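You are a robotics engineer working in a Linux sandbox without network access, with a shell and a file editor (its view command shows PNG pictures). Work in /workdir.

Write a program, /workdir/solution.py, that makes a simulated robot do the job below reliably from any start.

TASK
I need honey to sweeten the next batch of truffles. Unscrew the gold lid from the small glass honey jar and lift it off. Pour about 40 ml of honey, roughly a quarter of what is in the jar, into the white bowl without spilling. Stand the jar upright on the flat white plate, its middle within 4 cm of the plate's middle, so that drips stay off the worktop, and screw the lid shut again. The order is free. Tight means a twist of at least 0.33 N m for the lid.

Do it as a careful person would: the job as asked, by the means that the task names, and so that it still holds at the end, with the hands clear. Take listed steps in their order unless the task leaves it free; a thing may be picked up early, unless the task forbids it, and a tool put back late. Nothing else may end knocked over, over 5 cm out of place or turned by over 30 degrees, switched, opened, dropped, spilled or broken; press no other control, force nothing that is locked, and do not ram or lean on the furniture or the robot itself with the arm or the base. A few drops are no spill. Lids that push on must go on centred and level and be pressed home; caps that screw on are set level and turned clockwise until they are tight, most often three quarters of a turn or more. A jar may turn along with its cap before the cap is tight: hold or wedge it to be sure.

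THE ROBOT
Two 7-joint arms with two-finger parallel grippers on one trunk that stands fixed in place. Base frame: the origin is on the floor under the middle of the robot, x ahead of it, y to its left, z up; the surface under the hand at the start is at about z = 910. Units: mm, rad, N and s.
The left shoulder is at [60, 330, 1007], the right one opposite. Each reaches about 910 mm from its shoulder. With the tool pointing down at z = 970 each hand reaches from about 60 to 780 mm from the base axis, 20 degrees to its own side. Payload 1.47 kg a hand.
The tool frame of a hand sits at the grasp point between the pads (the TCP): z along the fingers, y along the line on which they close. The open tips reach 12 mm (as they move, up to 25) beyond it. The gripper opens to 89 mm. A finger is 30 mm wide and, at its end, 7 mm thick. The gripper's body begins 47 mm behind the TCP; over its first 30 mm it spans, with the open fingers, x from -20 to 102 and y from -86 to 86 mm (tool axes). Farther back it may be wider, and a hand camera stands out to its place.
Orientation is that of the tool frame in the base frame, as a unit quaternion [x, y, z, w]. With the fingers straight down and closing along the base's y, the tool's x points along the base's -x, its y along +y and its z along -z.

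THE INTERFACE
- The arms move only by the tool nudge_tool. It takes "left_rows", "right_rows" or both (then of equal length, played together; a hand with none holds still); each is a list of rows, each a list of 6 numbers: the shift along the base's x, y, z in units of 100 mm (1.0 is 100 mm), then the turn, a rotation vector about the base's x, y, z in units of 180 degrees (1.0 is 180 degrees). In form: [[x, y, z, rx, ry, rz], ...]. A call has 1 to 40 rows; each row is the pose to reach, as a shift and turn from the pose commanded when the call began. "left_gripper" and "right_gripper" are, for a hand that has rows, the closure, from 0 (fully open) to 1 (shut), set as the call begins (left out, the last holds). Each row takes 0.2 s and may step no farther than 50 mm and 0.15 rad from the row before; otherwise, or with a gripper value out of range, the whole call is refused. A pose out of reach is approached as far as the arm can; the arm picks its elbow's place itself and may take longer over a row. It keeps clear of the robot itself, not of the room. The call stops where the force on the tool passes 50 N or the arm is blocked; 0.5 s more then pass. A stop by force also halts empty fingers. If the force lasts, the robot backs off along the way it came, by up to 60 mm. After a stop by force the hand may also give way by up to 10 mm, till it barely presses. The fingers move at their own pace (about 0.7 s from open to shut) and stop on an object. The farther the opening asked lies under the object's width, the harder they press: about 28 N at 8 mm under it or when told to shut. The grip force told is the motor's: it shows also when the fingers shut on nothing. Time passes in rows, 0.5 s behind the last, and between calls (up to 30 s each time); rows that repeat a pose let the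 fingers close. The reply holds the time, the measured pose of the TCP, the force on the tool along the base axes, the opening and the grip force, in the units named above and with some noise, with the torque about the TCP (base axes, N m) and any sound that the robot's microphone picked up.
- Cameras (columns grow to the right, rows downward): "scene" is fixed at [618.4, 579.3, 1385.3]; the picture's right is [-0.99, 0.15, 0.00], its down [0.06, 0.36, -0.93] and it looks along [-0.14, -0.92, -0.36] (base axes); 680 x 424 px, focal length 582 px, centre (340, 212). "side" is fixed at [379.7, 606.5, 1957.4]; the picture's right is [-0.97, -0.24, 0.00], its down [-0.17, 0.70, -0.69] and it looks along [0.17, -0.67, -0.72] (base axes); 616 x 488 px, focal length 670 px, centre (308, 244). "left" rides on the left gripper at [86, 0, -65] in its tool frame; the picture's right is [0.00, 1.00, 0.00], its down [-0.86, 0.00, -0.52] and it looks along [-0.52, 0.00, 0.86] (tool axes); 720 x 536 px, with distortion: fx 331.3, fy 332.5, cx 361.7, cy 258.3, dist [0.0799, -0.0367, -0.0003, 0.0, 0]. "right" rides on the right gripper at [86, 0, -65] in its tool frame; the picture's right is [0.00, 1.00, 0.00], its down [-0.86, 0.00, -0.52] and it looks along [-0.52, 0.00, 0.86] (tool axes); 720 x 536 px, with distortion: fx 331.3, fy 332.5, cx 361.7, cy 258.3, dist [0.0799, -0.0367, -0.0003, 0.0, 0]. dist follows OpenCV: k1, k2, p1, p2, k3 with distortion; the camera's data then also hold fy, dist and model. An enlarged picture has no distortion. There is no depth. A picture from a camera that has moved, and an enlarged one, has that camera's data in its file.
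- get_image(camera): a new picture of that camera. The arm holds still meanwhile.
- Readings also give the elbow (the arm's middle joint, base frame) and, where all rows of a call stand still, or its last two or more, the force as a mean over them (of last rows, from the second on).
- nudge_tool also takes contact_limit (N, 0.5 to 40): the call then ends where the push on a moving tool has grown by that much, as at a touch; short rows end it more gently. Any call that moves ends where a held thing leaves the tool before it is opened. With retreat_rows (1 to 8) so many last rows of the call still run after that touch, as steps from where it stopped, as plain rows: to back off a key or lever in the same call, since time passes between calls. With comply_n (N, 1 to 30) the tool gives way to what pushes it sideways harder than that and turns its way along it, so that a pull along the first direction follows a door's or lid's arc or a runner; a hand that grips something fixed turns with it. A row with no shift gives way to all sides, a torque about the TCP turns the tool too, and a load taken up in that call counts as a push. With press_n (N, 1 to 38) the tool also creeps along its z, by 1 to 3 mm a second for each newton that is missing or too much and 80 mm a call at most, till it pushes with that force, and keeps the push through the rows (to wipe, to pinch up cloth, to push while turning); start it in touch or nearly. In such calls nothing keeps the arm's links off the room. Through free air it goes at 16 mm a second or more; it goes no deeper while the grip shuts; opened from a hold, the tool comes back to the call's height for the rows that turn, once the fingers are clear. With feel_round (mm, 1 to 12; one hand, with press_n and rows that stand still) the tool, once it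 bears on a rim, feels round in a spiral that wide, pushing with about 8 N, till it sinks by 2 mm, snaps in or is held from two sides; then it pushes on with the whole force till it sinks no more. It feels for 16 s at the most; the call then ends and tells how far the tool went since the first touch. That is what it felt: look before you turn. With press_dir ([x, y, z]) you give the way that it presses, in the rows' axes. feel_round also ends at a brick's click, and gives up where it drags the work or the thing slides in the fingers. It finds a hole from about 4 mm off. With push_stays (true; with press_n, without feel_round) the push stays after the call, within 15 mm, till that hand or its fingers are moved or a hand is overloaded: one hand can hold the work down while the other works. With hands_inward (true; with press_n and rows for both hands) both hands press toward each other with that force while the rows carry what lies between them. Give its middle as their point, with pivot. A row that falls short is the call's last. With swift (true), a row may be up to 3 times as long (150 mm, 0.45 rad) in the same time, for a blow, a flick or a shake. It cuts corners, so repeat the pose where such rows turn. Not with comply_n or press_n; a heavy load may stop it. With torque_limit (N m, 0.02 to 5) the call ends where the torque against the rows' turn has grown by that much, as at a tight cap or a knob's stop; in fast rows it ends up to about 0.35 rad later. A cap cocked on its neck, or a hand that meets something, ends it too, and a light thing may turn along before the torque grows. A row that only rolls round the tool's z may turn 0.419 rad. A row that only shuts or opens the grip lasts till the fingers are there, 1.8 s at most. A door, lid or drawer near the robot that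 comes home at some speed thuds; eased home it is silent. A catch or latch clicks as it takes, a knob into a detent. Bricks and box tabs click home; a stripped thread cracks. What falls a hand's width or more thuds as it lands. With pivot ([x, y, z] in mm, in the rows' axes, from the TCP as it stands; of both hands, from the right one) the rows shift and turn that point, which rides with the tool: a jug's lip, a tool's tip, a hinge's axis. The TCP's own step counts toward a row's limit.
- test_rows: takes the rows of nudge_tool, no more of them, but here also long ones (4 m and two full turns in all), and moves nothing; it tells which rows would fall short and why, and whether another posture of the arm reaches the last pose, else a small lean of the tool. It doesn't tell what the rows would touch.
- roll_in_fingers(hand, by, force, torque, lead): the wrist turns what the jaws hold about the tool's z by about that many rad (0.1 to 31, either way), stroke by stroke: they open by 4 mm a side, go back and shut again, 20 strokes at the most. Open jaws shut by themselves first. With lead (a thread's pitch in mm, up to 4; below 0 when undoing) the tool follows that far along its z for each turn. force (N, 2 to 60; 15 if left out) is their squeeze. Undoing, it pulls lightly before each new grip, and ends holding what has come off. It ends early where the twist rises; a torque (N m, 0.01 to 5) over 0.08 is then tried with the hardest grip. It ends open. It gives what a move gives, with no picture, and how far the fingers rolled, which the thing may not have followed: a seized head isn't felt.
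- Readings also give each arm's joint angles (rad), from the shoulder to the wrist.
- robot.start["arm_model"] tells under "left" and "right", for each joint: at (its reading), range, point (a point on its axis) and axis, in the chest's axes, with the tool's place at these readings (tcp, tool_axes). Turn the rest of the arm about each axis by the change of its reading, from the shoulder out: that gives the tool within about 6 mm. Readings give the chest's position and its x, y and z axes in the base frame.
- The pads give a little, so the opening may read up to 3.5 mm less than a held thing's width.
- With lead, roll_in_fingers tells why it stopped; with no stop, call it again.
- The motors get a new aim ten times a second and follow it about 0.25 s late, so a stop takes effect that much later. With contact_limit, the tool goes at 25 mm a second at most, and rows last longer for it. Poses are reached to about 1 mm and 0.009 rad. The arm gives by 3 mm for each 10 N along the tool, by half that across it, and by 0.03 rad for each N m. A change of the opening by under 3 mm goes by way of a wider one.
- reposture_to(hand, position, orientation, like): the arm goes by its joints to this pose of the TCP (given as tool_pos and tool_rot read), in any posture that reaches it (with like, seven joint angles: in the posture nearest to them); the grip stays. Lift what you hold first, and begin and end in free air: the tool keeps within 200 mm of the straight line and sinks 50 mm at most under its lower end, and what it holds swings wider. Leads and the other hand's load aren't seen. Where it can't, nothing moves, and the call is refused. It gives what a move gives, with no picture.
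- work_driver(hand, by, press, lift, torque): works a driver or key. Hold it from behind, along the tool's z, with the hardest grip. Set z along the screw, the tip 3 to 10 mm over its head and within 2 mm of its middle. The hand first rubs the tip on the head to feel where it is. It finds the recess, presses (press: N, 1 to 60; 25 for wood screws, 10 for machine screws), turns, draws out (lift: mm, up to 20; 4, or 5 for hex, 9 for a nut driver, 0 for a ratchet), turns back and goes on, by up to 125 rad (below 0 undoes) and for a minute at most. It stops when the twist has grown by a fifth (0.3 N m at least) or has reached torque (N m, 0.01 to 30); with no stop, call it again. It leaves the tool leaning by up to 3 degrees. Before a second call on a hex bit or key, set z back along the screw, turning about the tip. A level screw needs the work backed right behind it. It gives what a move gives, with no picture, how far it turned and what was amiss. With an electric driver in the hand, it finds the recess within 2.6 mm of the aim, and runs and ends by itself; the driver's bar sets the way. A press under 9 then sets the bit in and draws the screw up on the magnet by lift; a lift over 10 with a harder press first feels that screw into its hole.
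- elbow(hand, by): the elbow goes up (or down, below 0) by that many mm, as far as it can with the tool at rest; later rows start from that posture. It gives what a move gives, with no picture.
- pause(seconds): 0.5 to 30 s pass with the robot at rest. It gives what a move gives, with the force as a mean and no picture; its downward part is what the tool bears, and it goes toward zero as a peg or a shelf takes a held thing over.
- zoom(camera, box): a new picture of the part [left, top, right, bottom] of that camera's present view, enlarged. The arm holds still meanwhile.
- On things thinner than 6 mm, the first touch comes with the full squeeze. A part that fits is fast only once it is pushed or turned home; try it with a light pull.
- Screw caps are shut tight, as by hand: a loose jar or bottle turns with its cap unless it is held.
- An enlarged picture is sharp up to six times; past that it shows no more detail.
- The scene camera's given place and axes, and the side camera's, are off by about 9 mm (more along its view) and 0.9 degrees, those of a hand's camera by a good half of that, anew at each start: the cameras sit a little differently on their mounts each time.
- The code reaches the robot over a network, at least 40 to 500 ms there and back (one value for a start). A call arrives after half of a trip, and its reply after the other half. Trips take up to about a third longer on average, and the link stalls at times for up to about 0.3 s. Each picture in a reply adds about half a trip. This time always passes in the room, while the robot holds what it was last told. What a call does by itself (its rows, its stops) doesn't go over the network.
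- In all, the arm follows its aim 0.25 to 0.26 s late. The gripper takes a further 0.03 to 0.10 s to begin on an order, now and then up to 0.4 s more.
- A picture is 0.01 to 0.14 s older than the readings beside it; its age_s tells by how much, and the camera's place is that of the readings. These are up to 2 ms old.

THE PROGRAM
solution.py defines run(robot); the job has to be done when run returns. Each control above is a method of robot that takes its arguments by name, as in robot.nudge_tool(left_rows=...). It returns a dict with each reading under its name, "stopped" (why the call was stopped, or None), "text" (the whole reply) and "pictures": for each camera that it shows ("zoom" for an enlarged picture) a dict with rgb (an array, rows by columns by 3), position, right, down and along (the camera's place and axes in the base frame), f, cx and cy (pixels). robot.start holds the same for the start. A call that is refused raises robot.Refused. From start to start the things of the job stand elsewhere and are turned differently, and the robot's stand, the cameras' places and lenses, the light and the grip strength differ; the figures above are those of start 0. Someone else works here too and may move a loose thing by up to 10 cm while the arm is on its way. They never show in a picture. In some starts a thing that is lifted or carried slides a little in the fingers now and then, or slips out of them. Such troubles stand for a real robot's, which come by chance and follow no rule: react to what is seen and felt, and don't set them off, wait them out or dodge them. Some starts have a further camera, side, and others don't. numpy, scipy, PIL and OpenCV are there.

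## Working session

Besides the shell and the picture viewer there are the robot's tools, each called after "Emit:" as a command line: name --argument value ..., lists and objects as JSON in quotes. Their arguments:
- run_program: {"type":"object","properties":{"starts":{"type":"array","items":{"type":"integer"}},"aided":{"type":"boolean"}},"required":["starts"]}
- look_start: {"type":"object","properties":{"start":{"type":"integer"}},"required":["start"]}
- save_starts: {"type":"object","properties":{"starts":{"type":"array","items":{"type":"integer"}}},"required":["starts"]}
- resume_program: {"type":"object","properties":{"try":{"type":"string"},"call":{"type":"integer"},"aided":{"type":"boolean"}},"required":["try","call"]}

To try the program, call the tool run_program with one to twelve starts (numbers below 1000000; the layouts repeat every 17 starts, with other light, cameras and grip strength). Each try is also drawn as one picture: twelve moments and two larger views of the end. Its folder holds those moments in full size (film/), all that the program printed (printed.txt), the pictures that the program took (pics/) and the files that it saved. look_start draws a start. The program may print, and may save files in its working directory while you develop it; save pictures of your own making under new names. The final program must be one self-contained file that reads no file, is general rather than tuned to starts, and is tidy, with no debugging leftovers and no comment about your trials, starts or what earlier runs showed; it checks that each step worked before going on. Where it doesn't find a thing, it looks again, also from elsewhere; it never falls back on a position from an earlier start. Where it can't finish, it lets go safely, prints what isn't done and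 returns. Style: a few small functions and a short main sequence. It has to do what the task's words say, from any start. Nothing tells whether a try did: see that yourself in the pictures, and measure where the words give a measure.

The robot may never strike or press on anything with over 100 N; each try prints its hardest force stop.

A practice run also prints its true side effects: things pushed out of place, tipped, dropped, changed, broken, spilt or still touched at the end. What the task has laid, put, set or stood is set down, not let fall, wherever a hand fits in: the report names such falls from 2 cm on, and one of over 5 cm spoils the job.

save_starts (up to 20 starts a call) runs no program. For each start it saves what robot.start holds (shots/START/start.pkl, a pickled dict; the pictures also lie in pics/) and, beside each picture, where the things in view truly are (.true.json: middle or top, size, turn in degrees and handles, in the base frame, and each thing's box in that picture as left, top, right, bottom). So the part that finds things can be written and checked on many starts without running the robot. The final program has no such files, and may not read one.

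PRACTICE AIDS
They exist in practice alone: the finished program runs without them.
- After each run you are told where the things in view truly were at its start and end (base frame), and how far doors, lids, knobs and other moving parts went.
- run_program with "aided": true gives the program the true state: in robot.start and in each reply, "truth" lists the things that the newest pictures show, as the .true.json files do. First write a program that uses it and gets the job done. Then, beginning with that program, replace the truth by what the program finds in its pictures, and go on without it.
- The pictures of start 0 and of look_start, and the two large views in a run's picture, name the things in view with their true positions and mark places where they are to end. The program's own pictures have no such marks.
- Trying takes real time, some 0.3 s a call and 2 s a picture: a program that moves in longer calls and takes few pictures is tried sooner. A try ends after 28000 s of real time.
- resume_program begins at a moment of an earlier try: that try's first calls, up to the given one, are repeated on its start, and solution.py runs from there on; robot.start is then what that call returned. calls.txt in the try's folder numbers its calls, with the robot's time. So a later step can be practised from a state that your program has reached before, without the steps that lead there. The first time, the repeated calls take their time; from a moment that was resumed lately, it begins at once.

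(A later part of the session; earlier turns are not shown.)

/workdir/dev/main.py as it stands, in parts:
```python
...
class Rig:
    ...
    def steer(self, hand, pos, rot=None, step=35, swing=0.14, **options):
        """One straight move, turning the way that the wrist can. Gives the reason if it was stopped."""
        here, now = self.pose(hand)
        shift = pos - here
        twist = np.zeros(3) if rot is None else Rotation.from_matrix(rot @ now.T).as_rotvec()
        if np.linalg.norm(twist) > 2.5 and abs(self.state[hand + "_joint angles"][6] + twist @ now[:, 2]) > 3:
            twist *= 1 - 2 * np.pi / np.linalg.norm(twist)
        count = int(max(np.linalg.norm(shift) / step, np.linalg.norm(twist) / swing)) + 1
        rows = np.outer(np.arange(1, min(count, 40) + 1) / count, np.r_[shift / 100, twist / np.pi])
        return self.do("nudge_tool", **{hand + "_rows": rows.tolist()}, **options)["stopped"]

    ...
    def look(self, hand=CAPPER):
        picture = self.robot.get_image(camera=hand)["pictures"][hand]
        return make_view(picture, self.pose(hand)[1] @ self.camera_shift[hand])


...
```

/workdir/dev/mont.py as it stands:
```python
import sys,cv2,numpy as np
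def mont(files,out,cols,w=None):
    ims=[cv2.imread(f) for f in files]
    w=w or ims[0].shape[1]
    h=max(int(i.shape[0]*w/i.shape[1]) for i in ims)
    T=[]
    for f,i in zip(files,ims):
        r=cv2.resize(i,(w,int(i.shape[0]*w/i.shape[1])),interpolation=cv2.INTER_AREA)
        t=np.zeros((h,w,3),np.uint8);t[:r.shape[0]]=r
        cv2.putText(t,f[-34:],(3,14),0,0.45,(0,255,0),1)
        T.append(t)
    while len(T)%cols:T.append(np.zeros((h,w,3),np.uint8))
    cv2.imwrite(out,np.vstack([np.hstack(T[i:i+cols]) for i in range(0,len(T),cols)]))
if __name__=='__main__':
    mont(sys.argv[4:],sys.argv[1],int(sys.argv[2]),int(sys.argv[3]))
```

View /tmp/m.png

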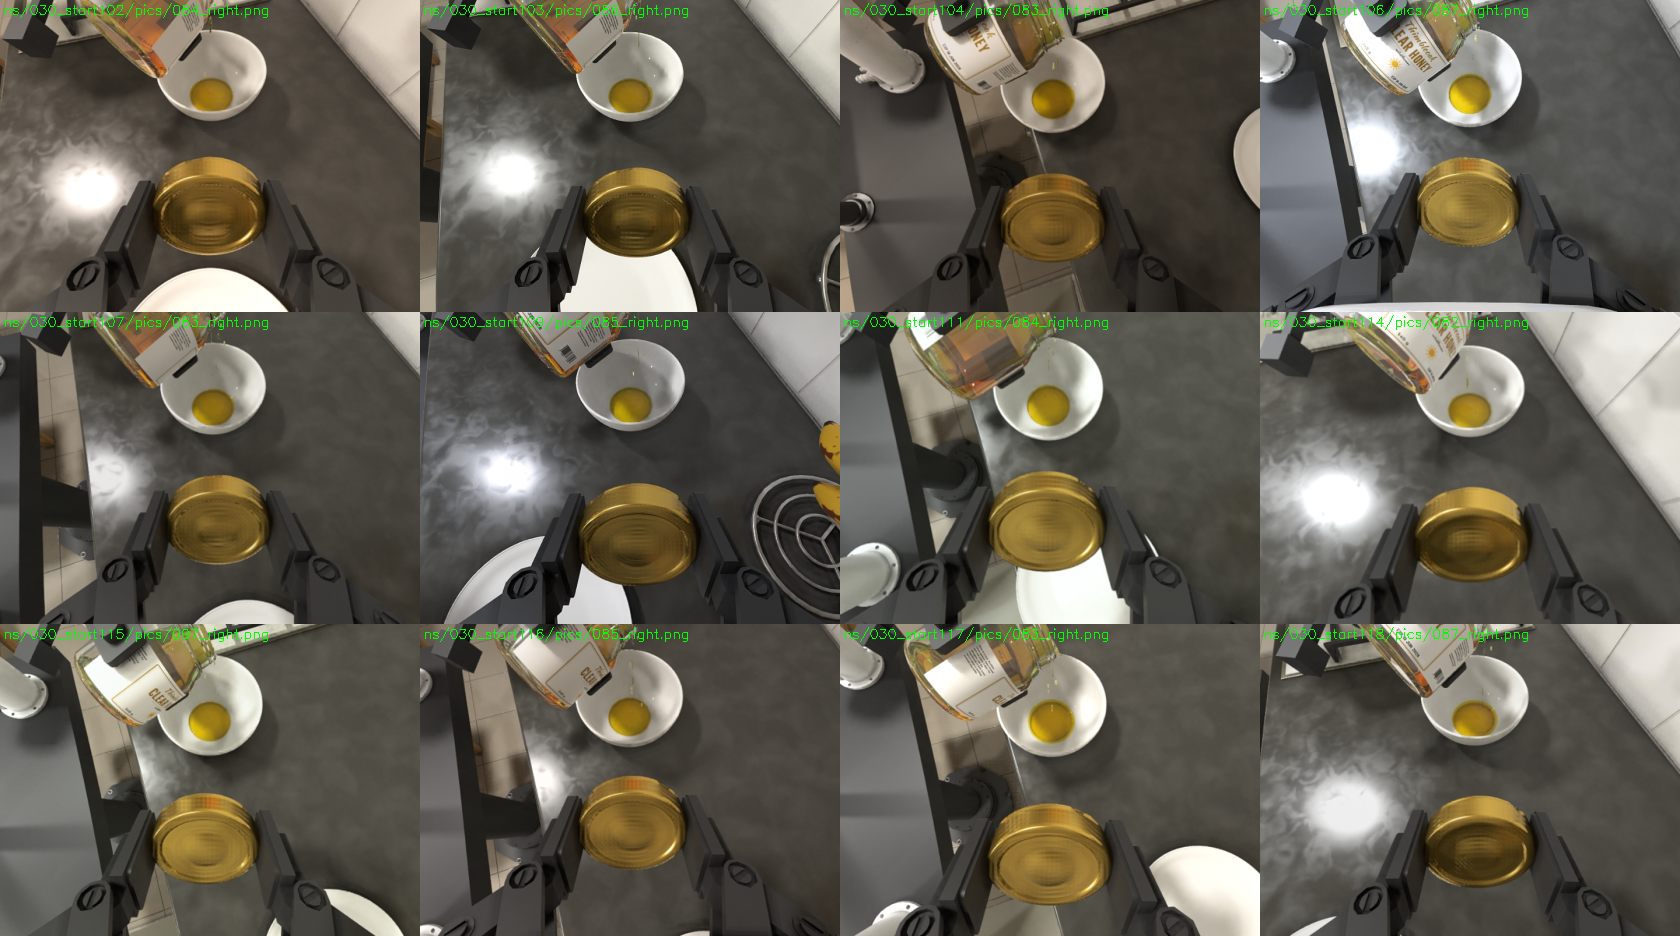

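View /tmp/m2.png

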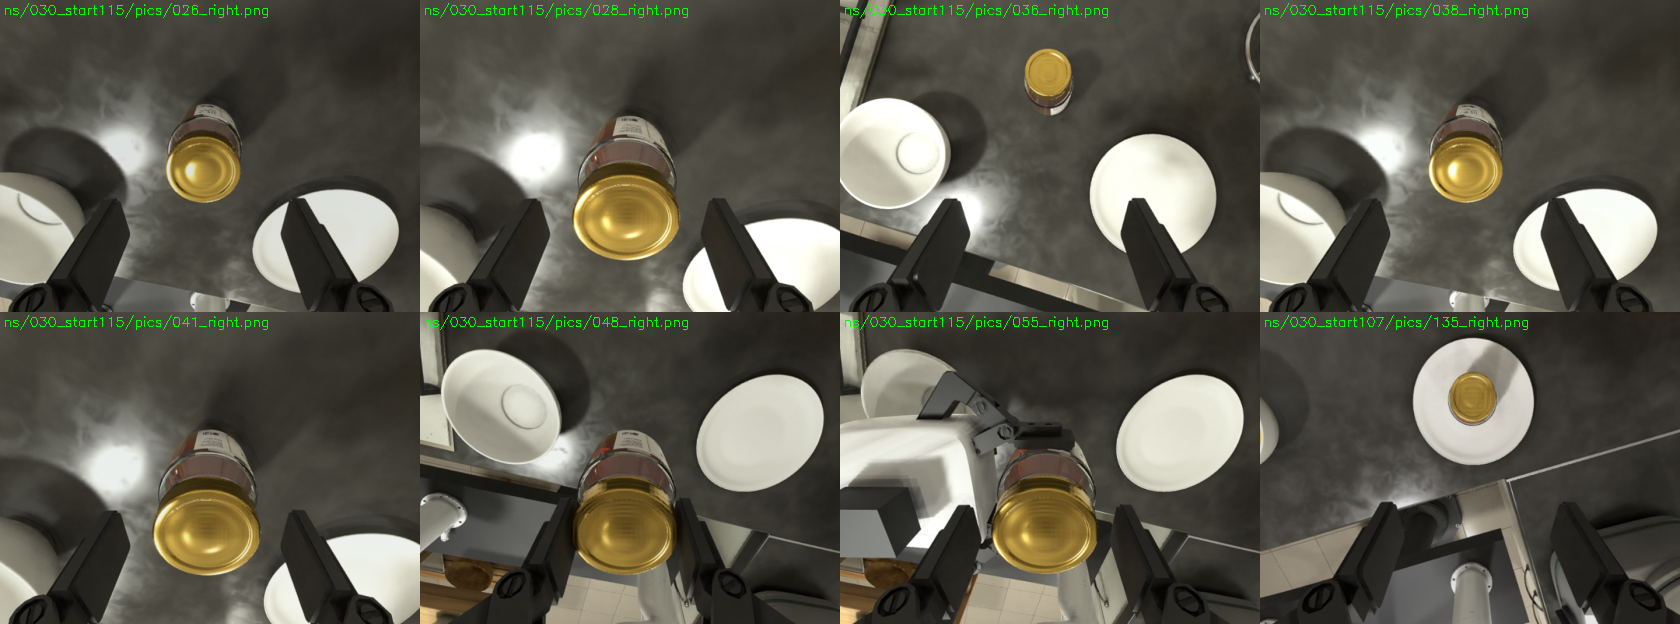

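Emit:
run_program --starts '[105,108,110,112,113]'

```text
start 105: the program ran to its end; ended at 296 s after 112 calls; force stops 0; side effects: none; picture: runs/031_start105/film.png
truly, at the start (base frame, mm): honey jar middle [544.0, -209.0, 958.0], turned 44.0 degrees; cereal bowl middle [738.0, 45.0, 944.0], turned -6.0 degrees; side plate top [564.0, -429.0, 916.0], turned 6.0 degrees; lid middle [544.0, -209.0, 1002.0], turned 44.0 degrees; food processor dial middle [148.0, -529.0, 981.0], turned to 0.0 degrees (shut 0.0, open 60.0); spark button middle [485.0, 299.0, 920.0], slid to -0.0 (shut 0.0, open 3.0); small burner cap middle [615.0, 294.0, 938.0], turned -90.0 degrees; front right hob knob middle [487.0, 363.0, 927.0], turned to 0.0 degrees (shut 0.0, open 160.0)
truly, at the end (base frame, mm): honey jar middle [501.0, -118.0, 958.0], turned 47.0 degrees; cereal bowl middle [738.0, 45.0, 944.0], turned -6.0 degrees; side plate top [564.0, -429.0, 916.0], turned 6.0 degrees; small burner cap middle [615.0, 294.0, 938.0], turned -90.0 degrees; spark button middle [485.0, 299.0, 920.0], slid to -0.0 (shut 0.0, open 3.0); front right hob knob middle [487.0, 363.0, 927.0], turned to 0.0 degrees (shut 0.0, open 160.0); pan support middle [715.0, 302.0, 934.0], turned -90.0 degrees; back right hob knob middle [487.0, 419.0, 927.0], turned to 0.0 degrees (shut 0.0, open 160.0); lid middle [627.0, -382.0, 932.0], turned 58.0 degrees; large burner cap middle [815.0, 294.0, 938.0], turned -90.0 degrees; back left hob knob middle [487.0, 475.0, 927.0], turned to 0.0 degrees (shut 0.0, open 160.0); orange middle [780.0, 418.0, 1007.0], turned 30.0 degrees; side plate middle [564.0, -429.0, 920.0], turned 6.0 degrees; orange middle [738.0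, 477.0, 1004.0], turned -44.0 degrees; oven timer dial middle [406.0, 345.0, 781.0], turned to 0.0 degrees (shut 0.0, open 270.0); front left hob knob middle [487.0, 531.0, 927.0], turned to 0.0 degrees (shut 0.0, open 160.0)
truly, parts that move: food processor dial turns from 0 (shut) to 60 (open) degrees: 0 at the start, 0 to 0 on the way, 0 at the end; spark button slides from 0 (shut) to 3 (open) mm: -0 at the start, -0 to -0 on the way, -0 at the end; front right hob knob turns from 0 (shut) to 160 (open) degrees: 0 at the start, 0 to 0 on the way, 0 at the end; back right hob knob turns from 0 (shut) to 160 (open) degrees: 0 at the start, 0 to 0 on the way, 0 at the end; back left hob knob turns from 0 (shut) to 160 (open) degrees: 0 at the start, 0 to 0 on the way, 0 at the end; oven timer dial turns from 0 (shut) to 270 (open) degrees: 0 at the start, 0 to 0 on the way, 0 at the end; front left hob knob turns from 0 (shut) to 160 (open) degrees: 0 at the start, 0 to 0 on the way, 0 at the end
Poured about 39 ml of honey
Not done: screw the lid shut (the lid is not seen at the hand)
Not done: stand the jar on the plate (the jar is not shut)

start 108: the program ran to its end; ended at 316 s after 115 calls; force stops 0; side effects: none; picture: runs/031_start108/film.png
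truly, at the start (base frame, mm): honey jar middle [532.0, -170.0, 958.0], turned 70.0 degrees; cereal bowl middle [552.0, 23.0, 944.0], turned 134.0 degrees; side plate top [612.0, -373.0, 916.0], turned 135.0 degrees; lid middle [532.0, -170.0, 1002.0], turned 70.0 degrees; small burner cap middle [615.0, 294.0, 938.0], turned -90.0 degrees; spark button middle [485.0, 299.0, 920.0], slid to -0.0 (shut 0.0, open 3.0); pan support middle [715.0, 302.0, 934.0], turned -90.0 degrees; food processor dial middle [148.0, -529.0, 981.0], turned to 0.0 degrees (shut 0.0, open 60.0); front right hob knob middle [487.0, 363.0, 927.0], turned to 0.0 degrees (shut 0.0, open 160.0); large burner cap middle [815.0, 294.0, 938.0], turned -90.0 degrees
truly, at the end (base frame, mm): honey jar middle [609.0, -371.0, 964.0], turned 40.0 degrees; cereal bowl middle [552.0, 23.0, 944.0], turned 134.0 degrees; side plate top [612.0, -373.0, 916.0], turned 135.0 degrees; lid middle [609.0, -371.0, 1009.0], turned 110.0 degrees; small burner cap middle [615.0, 294.0, 938.0], turned -90.0 degrees; spark button middle [485.0, 299.0, 920.0], slid to -0.0 (shut 0.0, open 3.0); front right hob knob middle [487.0, 363.0, 927.0], turned to 0.0 degrees (shut 0.0, open 160.0); pan support middle [715.0, 302.0, 934.0], turned -90.0 degrees; side plate middle [612.0, -373.0, 920.0], turned 135.0 degrees; back right hob knob middle [487.0, 419.0, 927.0], turned to 0.0 degrees (shut 0.0, open 160.0); large burner cap middle [815.0, 294.0, 938.0], turned -90.0 degrees; back left hob knob middle [487.0, 475.0, 927.0], turned to 0.0 degrees (shut 0.0, open 160.0); orange middle [780.0, 419.0, 1007.0], turned 30.0 degrees; orange middle [738.0, 477.0, 1004.0], turned -44.0 degrees; oven timer dial middle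 [406.0, 345.0, 781.0], turned to 0.0 degrees (shut 0.0, open 270.0); food processor dial middle [148.0, -529.0, 981.0], turned to 0.0 degrees (shut 0.0, open 60.0)
truly, parts that move: spark button slides from 0 (shut) to 3 (open) mm: -0 at the start, -0 to -0 on the way, -0 at the end; food processor dial turns from 0 (shut) to 60 (open) degrees: 0 at the start, 0 to 0 on the way, 0 at the end; front right hob knob turns from 0 (shut) to 160 (open) degrees: 0 at the start, 0 to 0 on the way, 0 at the end; back right hob knob turns from 0 (shut) to 160 (open) degrees: 0 at the start, 0 to 0 on the way, 0 at the end; oven timer dial turns from 0 (shut) to 270 (open) degrees: 0 at the start, 0 to 0 on the way, 0 at the end; back left hob knob turns from 0 (shut) to 160 (open) degrees: 0 at the start, 0 to 0 on the way, 0 at the end
Poured about 41 ml of honey

start 110: the program ran to its end; ended at 296 s after 115 calls; force stops 0; side effects: none; picture: runs/031_start110/film.png
truly, at the start (base frame, mm): honey jar middle [678.0, -222.0, 958.0], turned 48.0 degrees; cereal bowl middle [669.0, -22.0, 944.0], turned 89.0 degrees; side plate top [444.0, -423.0, 916.0], turned -81.0 degrees; food processor dial middle [98.0, -529.0, 981.0], turned to 0.0 degrees (shut 0.0, open 60.0); side plate middle [444.0, -423.0, 920.0], turned -81.0 degrees
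truly, at the end (base frame, mm): honey jar middle [445.0, -424.0, 964.0], turned 23.0 degrees; cereal bowl middle [669.0, -22.0, 944.0], turned 89.0 degrees; side plate top [444.0, -423.0, 916.0], turned -81.0 degrees; lid middle [445.0, -424.0, 1009.0], turned 74.0 degrees; small burner cap middle [565.0, 294.0, 938.0], turned -90.0 degrees; spark button middle [435.0, 299.0, 920.0], slid to -0.0 (shut 0.0, open 3.0); pan support middle [665.0, 302.0, 934.0], turned -90.0 degrees; side plate middle [444.0, -423.0, 920.0], turned -81.0 degrees; large burner cap middle [765.0, 294.0, 938.0], turned -90.0 degrees; orange middle [730.0, 418.0, 1007.0], turned 30.0 degrees; food processor dial middle [98.0, -529.0, 981.0], turned to 0.0 degrees (shut 0.0, open 60.0); butternut squash middle [837.0, 449.0, 1067.0], turned -26.0 degrees; drive spindle middle [98.0, -694.0, 1077.0], turned to -0.0 degrees (shut 0.0, open 360.0); glass fruit bowl middle [760.0, 488.0, 985.0], turned -90.0 degrees
truly, parts that move: food processor dial turns from 0 (shut) to 60 (open) degrees: 0 at the start, 0 to 0 on the way, 0 at the end; spark button slides from 0 (shut) to 3 (open) mm: -0 at the start, -0 to -0 on the way, -0 at the end; front right hob knob turns from 0 (shut) to 160 (open) degrees: 0 at the start, 0 to 0 on the way, 0 at the end; back right hob knob turns from 0 (shut) to 160 (open) degrees: 0 at the start, 0 to 0 on the way, 0 at the end; back left hob knob turns from 0 (shut) to 160 (open) degrees: 0 at the start, 0 to 0 on the way, 0 at the end; drive spindle turns from 0 (shut) to 360 (open) degrees: -0 at the start, -0 to -0 on the way, -0 at the end
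Poured about 39 ml of honey

start 112: the program ran to its end; ended at 284 s after 116 calls; force stops 0; side effects: none; picture: runs/031_start112/film.png
truly, at the start (base frame, mm): honey jar middle [622.0, -242.0, 958.0], turned 108.0 degrees; cereal bowl middle [480.0, -29.0, 944.0], turned -163.0 degrees; side plate top [588.0, -415.0, 916.0], turned -86.0 degrees; lid middle [622.0, -242.0, 1002.0], turned 108.0 degrees; spark button middle [485.0, 299.0, 920.0], slid to -0.0 (shut 0.0, open 3.0); small burner cap middle [615.0, 294.0, 938.0], turned -90.0 degrees
truly, at the end (base frame, mm): honey jar middle [590.0, -415.0, 964.0], turned 94.0 degrees; cereal bowl middle [480.0, -29.0, 944.0], turned -163.0 degrees; side plate top [588.0, -415.0, 916.0], turned -86.0 degrees; lid middle [590.0, -415.0, 1009.0], turned 150.0 degrees; small burner cap middle [615.0, 294.0, 938.0], turned -90.0 degrees; spark button middle [485.0, 299.0, 920.0], slid to -0.0 (shut 0.0, open 3.0); front right hob knob middle [487.0, 363.0, 927.0], turned to 0.0 degrees (shut 0.0, open 160.0); pan support middle [715.0, 302.0, 934.0], turned -90.0 degrees; side plate middle [588.0, -415.0, 920.0], turned -86.0 degrees; back right hob knob middle [487.0, 419.0, 927.0], turned to 0.0 degrees (shut 0.0, open 160.0); large burner cap middle [815.0, 294.0, 938.0], turned -90.0 degrees; back left hob knob middle [487.0, 475.0, 927.0], turned to 0.0 degrees (shut 0.0, open 160.0); orange middle [780.0, 419.0, 1007.0], turned 30.0 degrees; orange middle [738.0, 477.0, 1004.0], turned -44.0 degrees; food processor dial middle [148.0, -529.0, 981.0], turned to 0.0 degrees (shut 0.0, open 60.0); oven timer dial middle [406.0, 345.0, 781.0], turned to 0.0 degrees (shut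 0.0, open 270.0)
truly, parts that move: spark button slides from 0 (shut) to 3 (open) mm: -0 at the start, -0 to -0 on the way, -0 at the end; front right hob knob turns from 0 (shut) to 160 (open) degrees: 0 at the start, 0 to 0 on the way, 0 at the end; back right hob knob turns from 0 (shut) to 160 (open) degrees: 0 at the start, 0 to 0 on the way, 0 at the end; back left hob knob turns from 0 (shut) to 160 (open) degrees: 0 at the start, 0 to 0 on the way, 0 at the end; oven timer dial turns from 0 (shut) to 270 (open) degrees: 0 at the start, 0 to 0 on the way, 0 at the end; front left hob knob turns from 0 (shut) to 160 (open) degrees: 0 at the start, 0 to 0 on the way, 0 at the end; food processor dial turns from 0 (shut) to 60 (open) degrees: 0 at the start, 0 to 0 on the way, 0 at the end
Poured about 39 ml of honey

start 113: the program ran to its end; ended at 303 s after 114 calls; force stops 0; side effects: none; picture: runs/031_start113/film.png
truly, at the start (base frame, mm): honey jar middle [730.0, -232.0, 958.0], turned 160.0 degrees; cereal bowl middle [594.0, -33.0, 944.0], turned 16.0 degrees; side plate top [540.0, -483.0, 916.0], turned -90.0 degrees; small burner cap middle [615.0, 294.0, 938.0], turned -90.0 degrees; spark button middle [485.0, 299.0, 920.0], slid to -0.0 (shut 0.0, open 3.0); lid middle [730.0, -232.0, 1002.0], turned 160.0 degrees; pan support middle [715.0, 302.0, 934.0], turned -90.0 degrees; front right hob knob middle [487.0, 363.0, 927.0], turned to 0.0 degrees (shut 0.0, open 160.0)
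truly, at the end (base frame, mm): honey jar middle [543.0, -482.0, 964.0], turned 119.0 degrees; cereal bowl middle [594.0, -33.0, 944.0], turned 16.0 degrees; side plate top [540.0, -483.0, 916.0], turned -90.0 degrees; lid middle [543.0, -482.0, 1009.0], turned 179.0 degrees; spark button middle [485.0, 299.0, 920.0], slid to -0.0 (shut 0.0, open 3.0); front right hob knob middle [487.0, 363.0, 927.0], turned to 0.0 degrees (shut 0.0, open 160.0); pan support middle [715.0, 302.0, 934.0], turned -90.0 degrees; side plate middle [540.0, -483.0, 920.0], turned -90.0 degrees; back right hob knob middle [487.0, 419.0, 927.0], turned to 0.0 degrees (shut 0.0, open 160.0); food processor dial middle [148.0, -529.0, 981.0], turned to 0.0 degrees (shut 0.0, open 60.0); drive spindle middle [148.0, -694.0, 1077.0], turned to -0.0 degrees (shut 0.0, open 360.0); food processor base middle [148.0, -666.0, 982.0], turned 180.0 degrees
truly, parts that move: spark button slides from 0 (shut) to 3 (open) mm: -0 at the start, -0 to -0 on the way, -0 at the end; front right hob knob turns from 0 (shut) to 160 (open) degrees: 0 at the start, 0 to 0 on the way, 0 at the end; back right hob knob turns from 0 (shut) to 160 (open) degrees: 0 at the start, 0 to 0 on the way, 0 at the end; oven timer dial turns from 0 (shut) to 270 (open) degrees: 0 at the start, 0 to 0 on the way, 0 at the end; food processor dial turns from 0 (shut) to 60 (open) degrees: 0 at the start, 0 to 0 on the way, 0 at the end; hazelnut jar clip turns from 0 (shut) to 100 (open) degrees: 0 at the start, 0 to 0 on the way, 0 at the end; raisin jar lid turns from 0 (shut) to 150 (open) degrees: -0 at the start, -0 to -0 on the way, -0 at the end; drive spindle turns from 0 (shut) to 360 (open) degrees: -0 at the start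, -0 to -0 on the way, -0 at the end
Poured about 42 ml of honey
```

```bash
cd /workdir; cmp solution.py dev/main.py && echo same; d=runs/031_start105; awk '{c=$4; k=(c=="nudge_tool")?"n":(c=="get_image")?"I":(c=="pause")?"p":(c=="roll_in_fingers")?" ROLL ":(c=="reposture_to")?"r":"?"; printf "%s",k}' $d/calls.txt; echo; sed -n '30,112p' $d/calls.txt | sed 's/ s / /; s/nudge_tool/n/; s/get_image/IMG/' | tr '\n' ';'; echo; ls $d/pics/*.png | xargs -n1 basename | tr '\n' ' '; python dev/mont.py /tmp/m.png 5 340 $(ls $d/pics/*.png | tail -n +15)
```

```text
same
rrnInnInInInInInnnInInInnnnInnnnIn ROLL IIInnnInnnnnnInnnnnnpInpInpInpInpInpInpInpnpnnnnnInInInInInnnInnnnnnnnnnnnnnn
30 60.1 n;31 62.1 n;32 63.6 n;33 64.0 IMG;34 65.5 n;35 87.8 roll_in_fingers;36 88.3 IMG;37 89.2 IMG;38 90.1 IMG;39 93.8 n;40 97.3 n;41 101.8 n;42 102.2 IMG;43 104.7 n;44 107.6 n;45 110.2 n;46 113.1 n;47 115.0 n;48 117.2 n;49 117.6 IMG;50 120.1 n;51 122.2 n;52 123.4 n;53 126.4 n;54 128.6 n;55 130.6 n;56 161.5 pause;57 161.9 IMG;58 164.0 n;59 167.4 pause;60 167.8 IMG;61 169.3 n;62 172.8 pause;63 173.2 IMG;64 174.7 n;65 178.1 pause;66 178.6 IMG;67 180.3 n;68 183.7 pause;69 184.2 IMG;70 185.6 n;71 189.0 pause;72 189.4 IMG;73 190.9 n;74 194.3 pause;75 194.7 IMG;76 196.2 n;77 199.7 pause;78 201.4 n;79 232.3 pause;80 234.3 n;81 237.2 n;82 239.7 n;83 241.9 n;84 243.7 n;85 244.1 IMG;86 245.6 n;87 246.0 IMG;88 247.6 n;89 248.2 IMG;90 249.8 n;91 250.1 IMG;92 251.6 n;93 252.1 IMG;94 253.5 n;95 256.6 n;96 260.7 n;97 261.1 IMG;98 265.6 n;99 267.1 n;100 269.5 n;101 270.7 n;102 272.7 n;103 274.4 n;104 277.2 n;105 279.1 n;106 280.3 n;107 282.0 n;108 289.6 n;109 291.2 n;110 292.7 n;111 294.0 n;112 295.5 n;
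000_left.png 000_right.png 000_scene.png 000_side.png 006_right.png 010_right.png 012_right.png 015_right.png 017_right.png 020_right.png 025_right.png 027_right.png 030_right.png 036_right.png 043_right.png 047_right.png 048_left.png 049_left.png 055_right.png 064_right.png 075_right.png 078_right.png 082_right.png 085_right.png 089_right.png 092_right.png 096_right.png 107_right.png 110_right.png 112_right.png 114_right.png 116_right.png 121_left.png 
```

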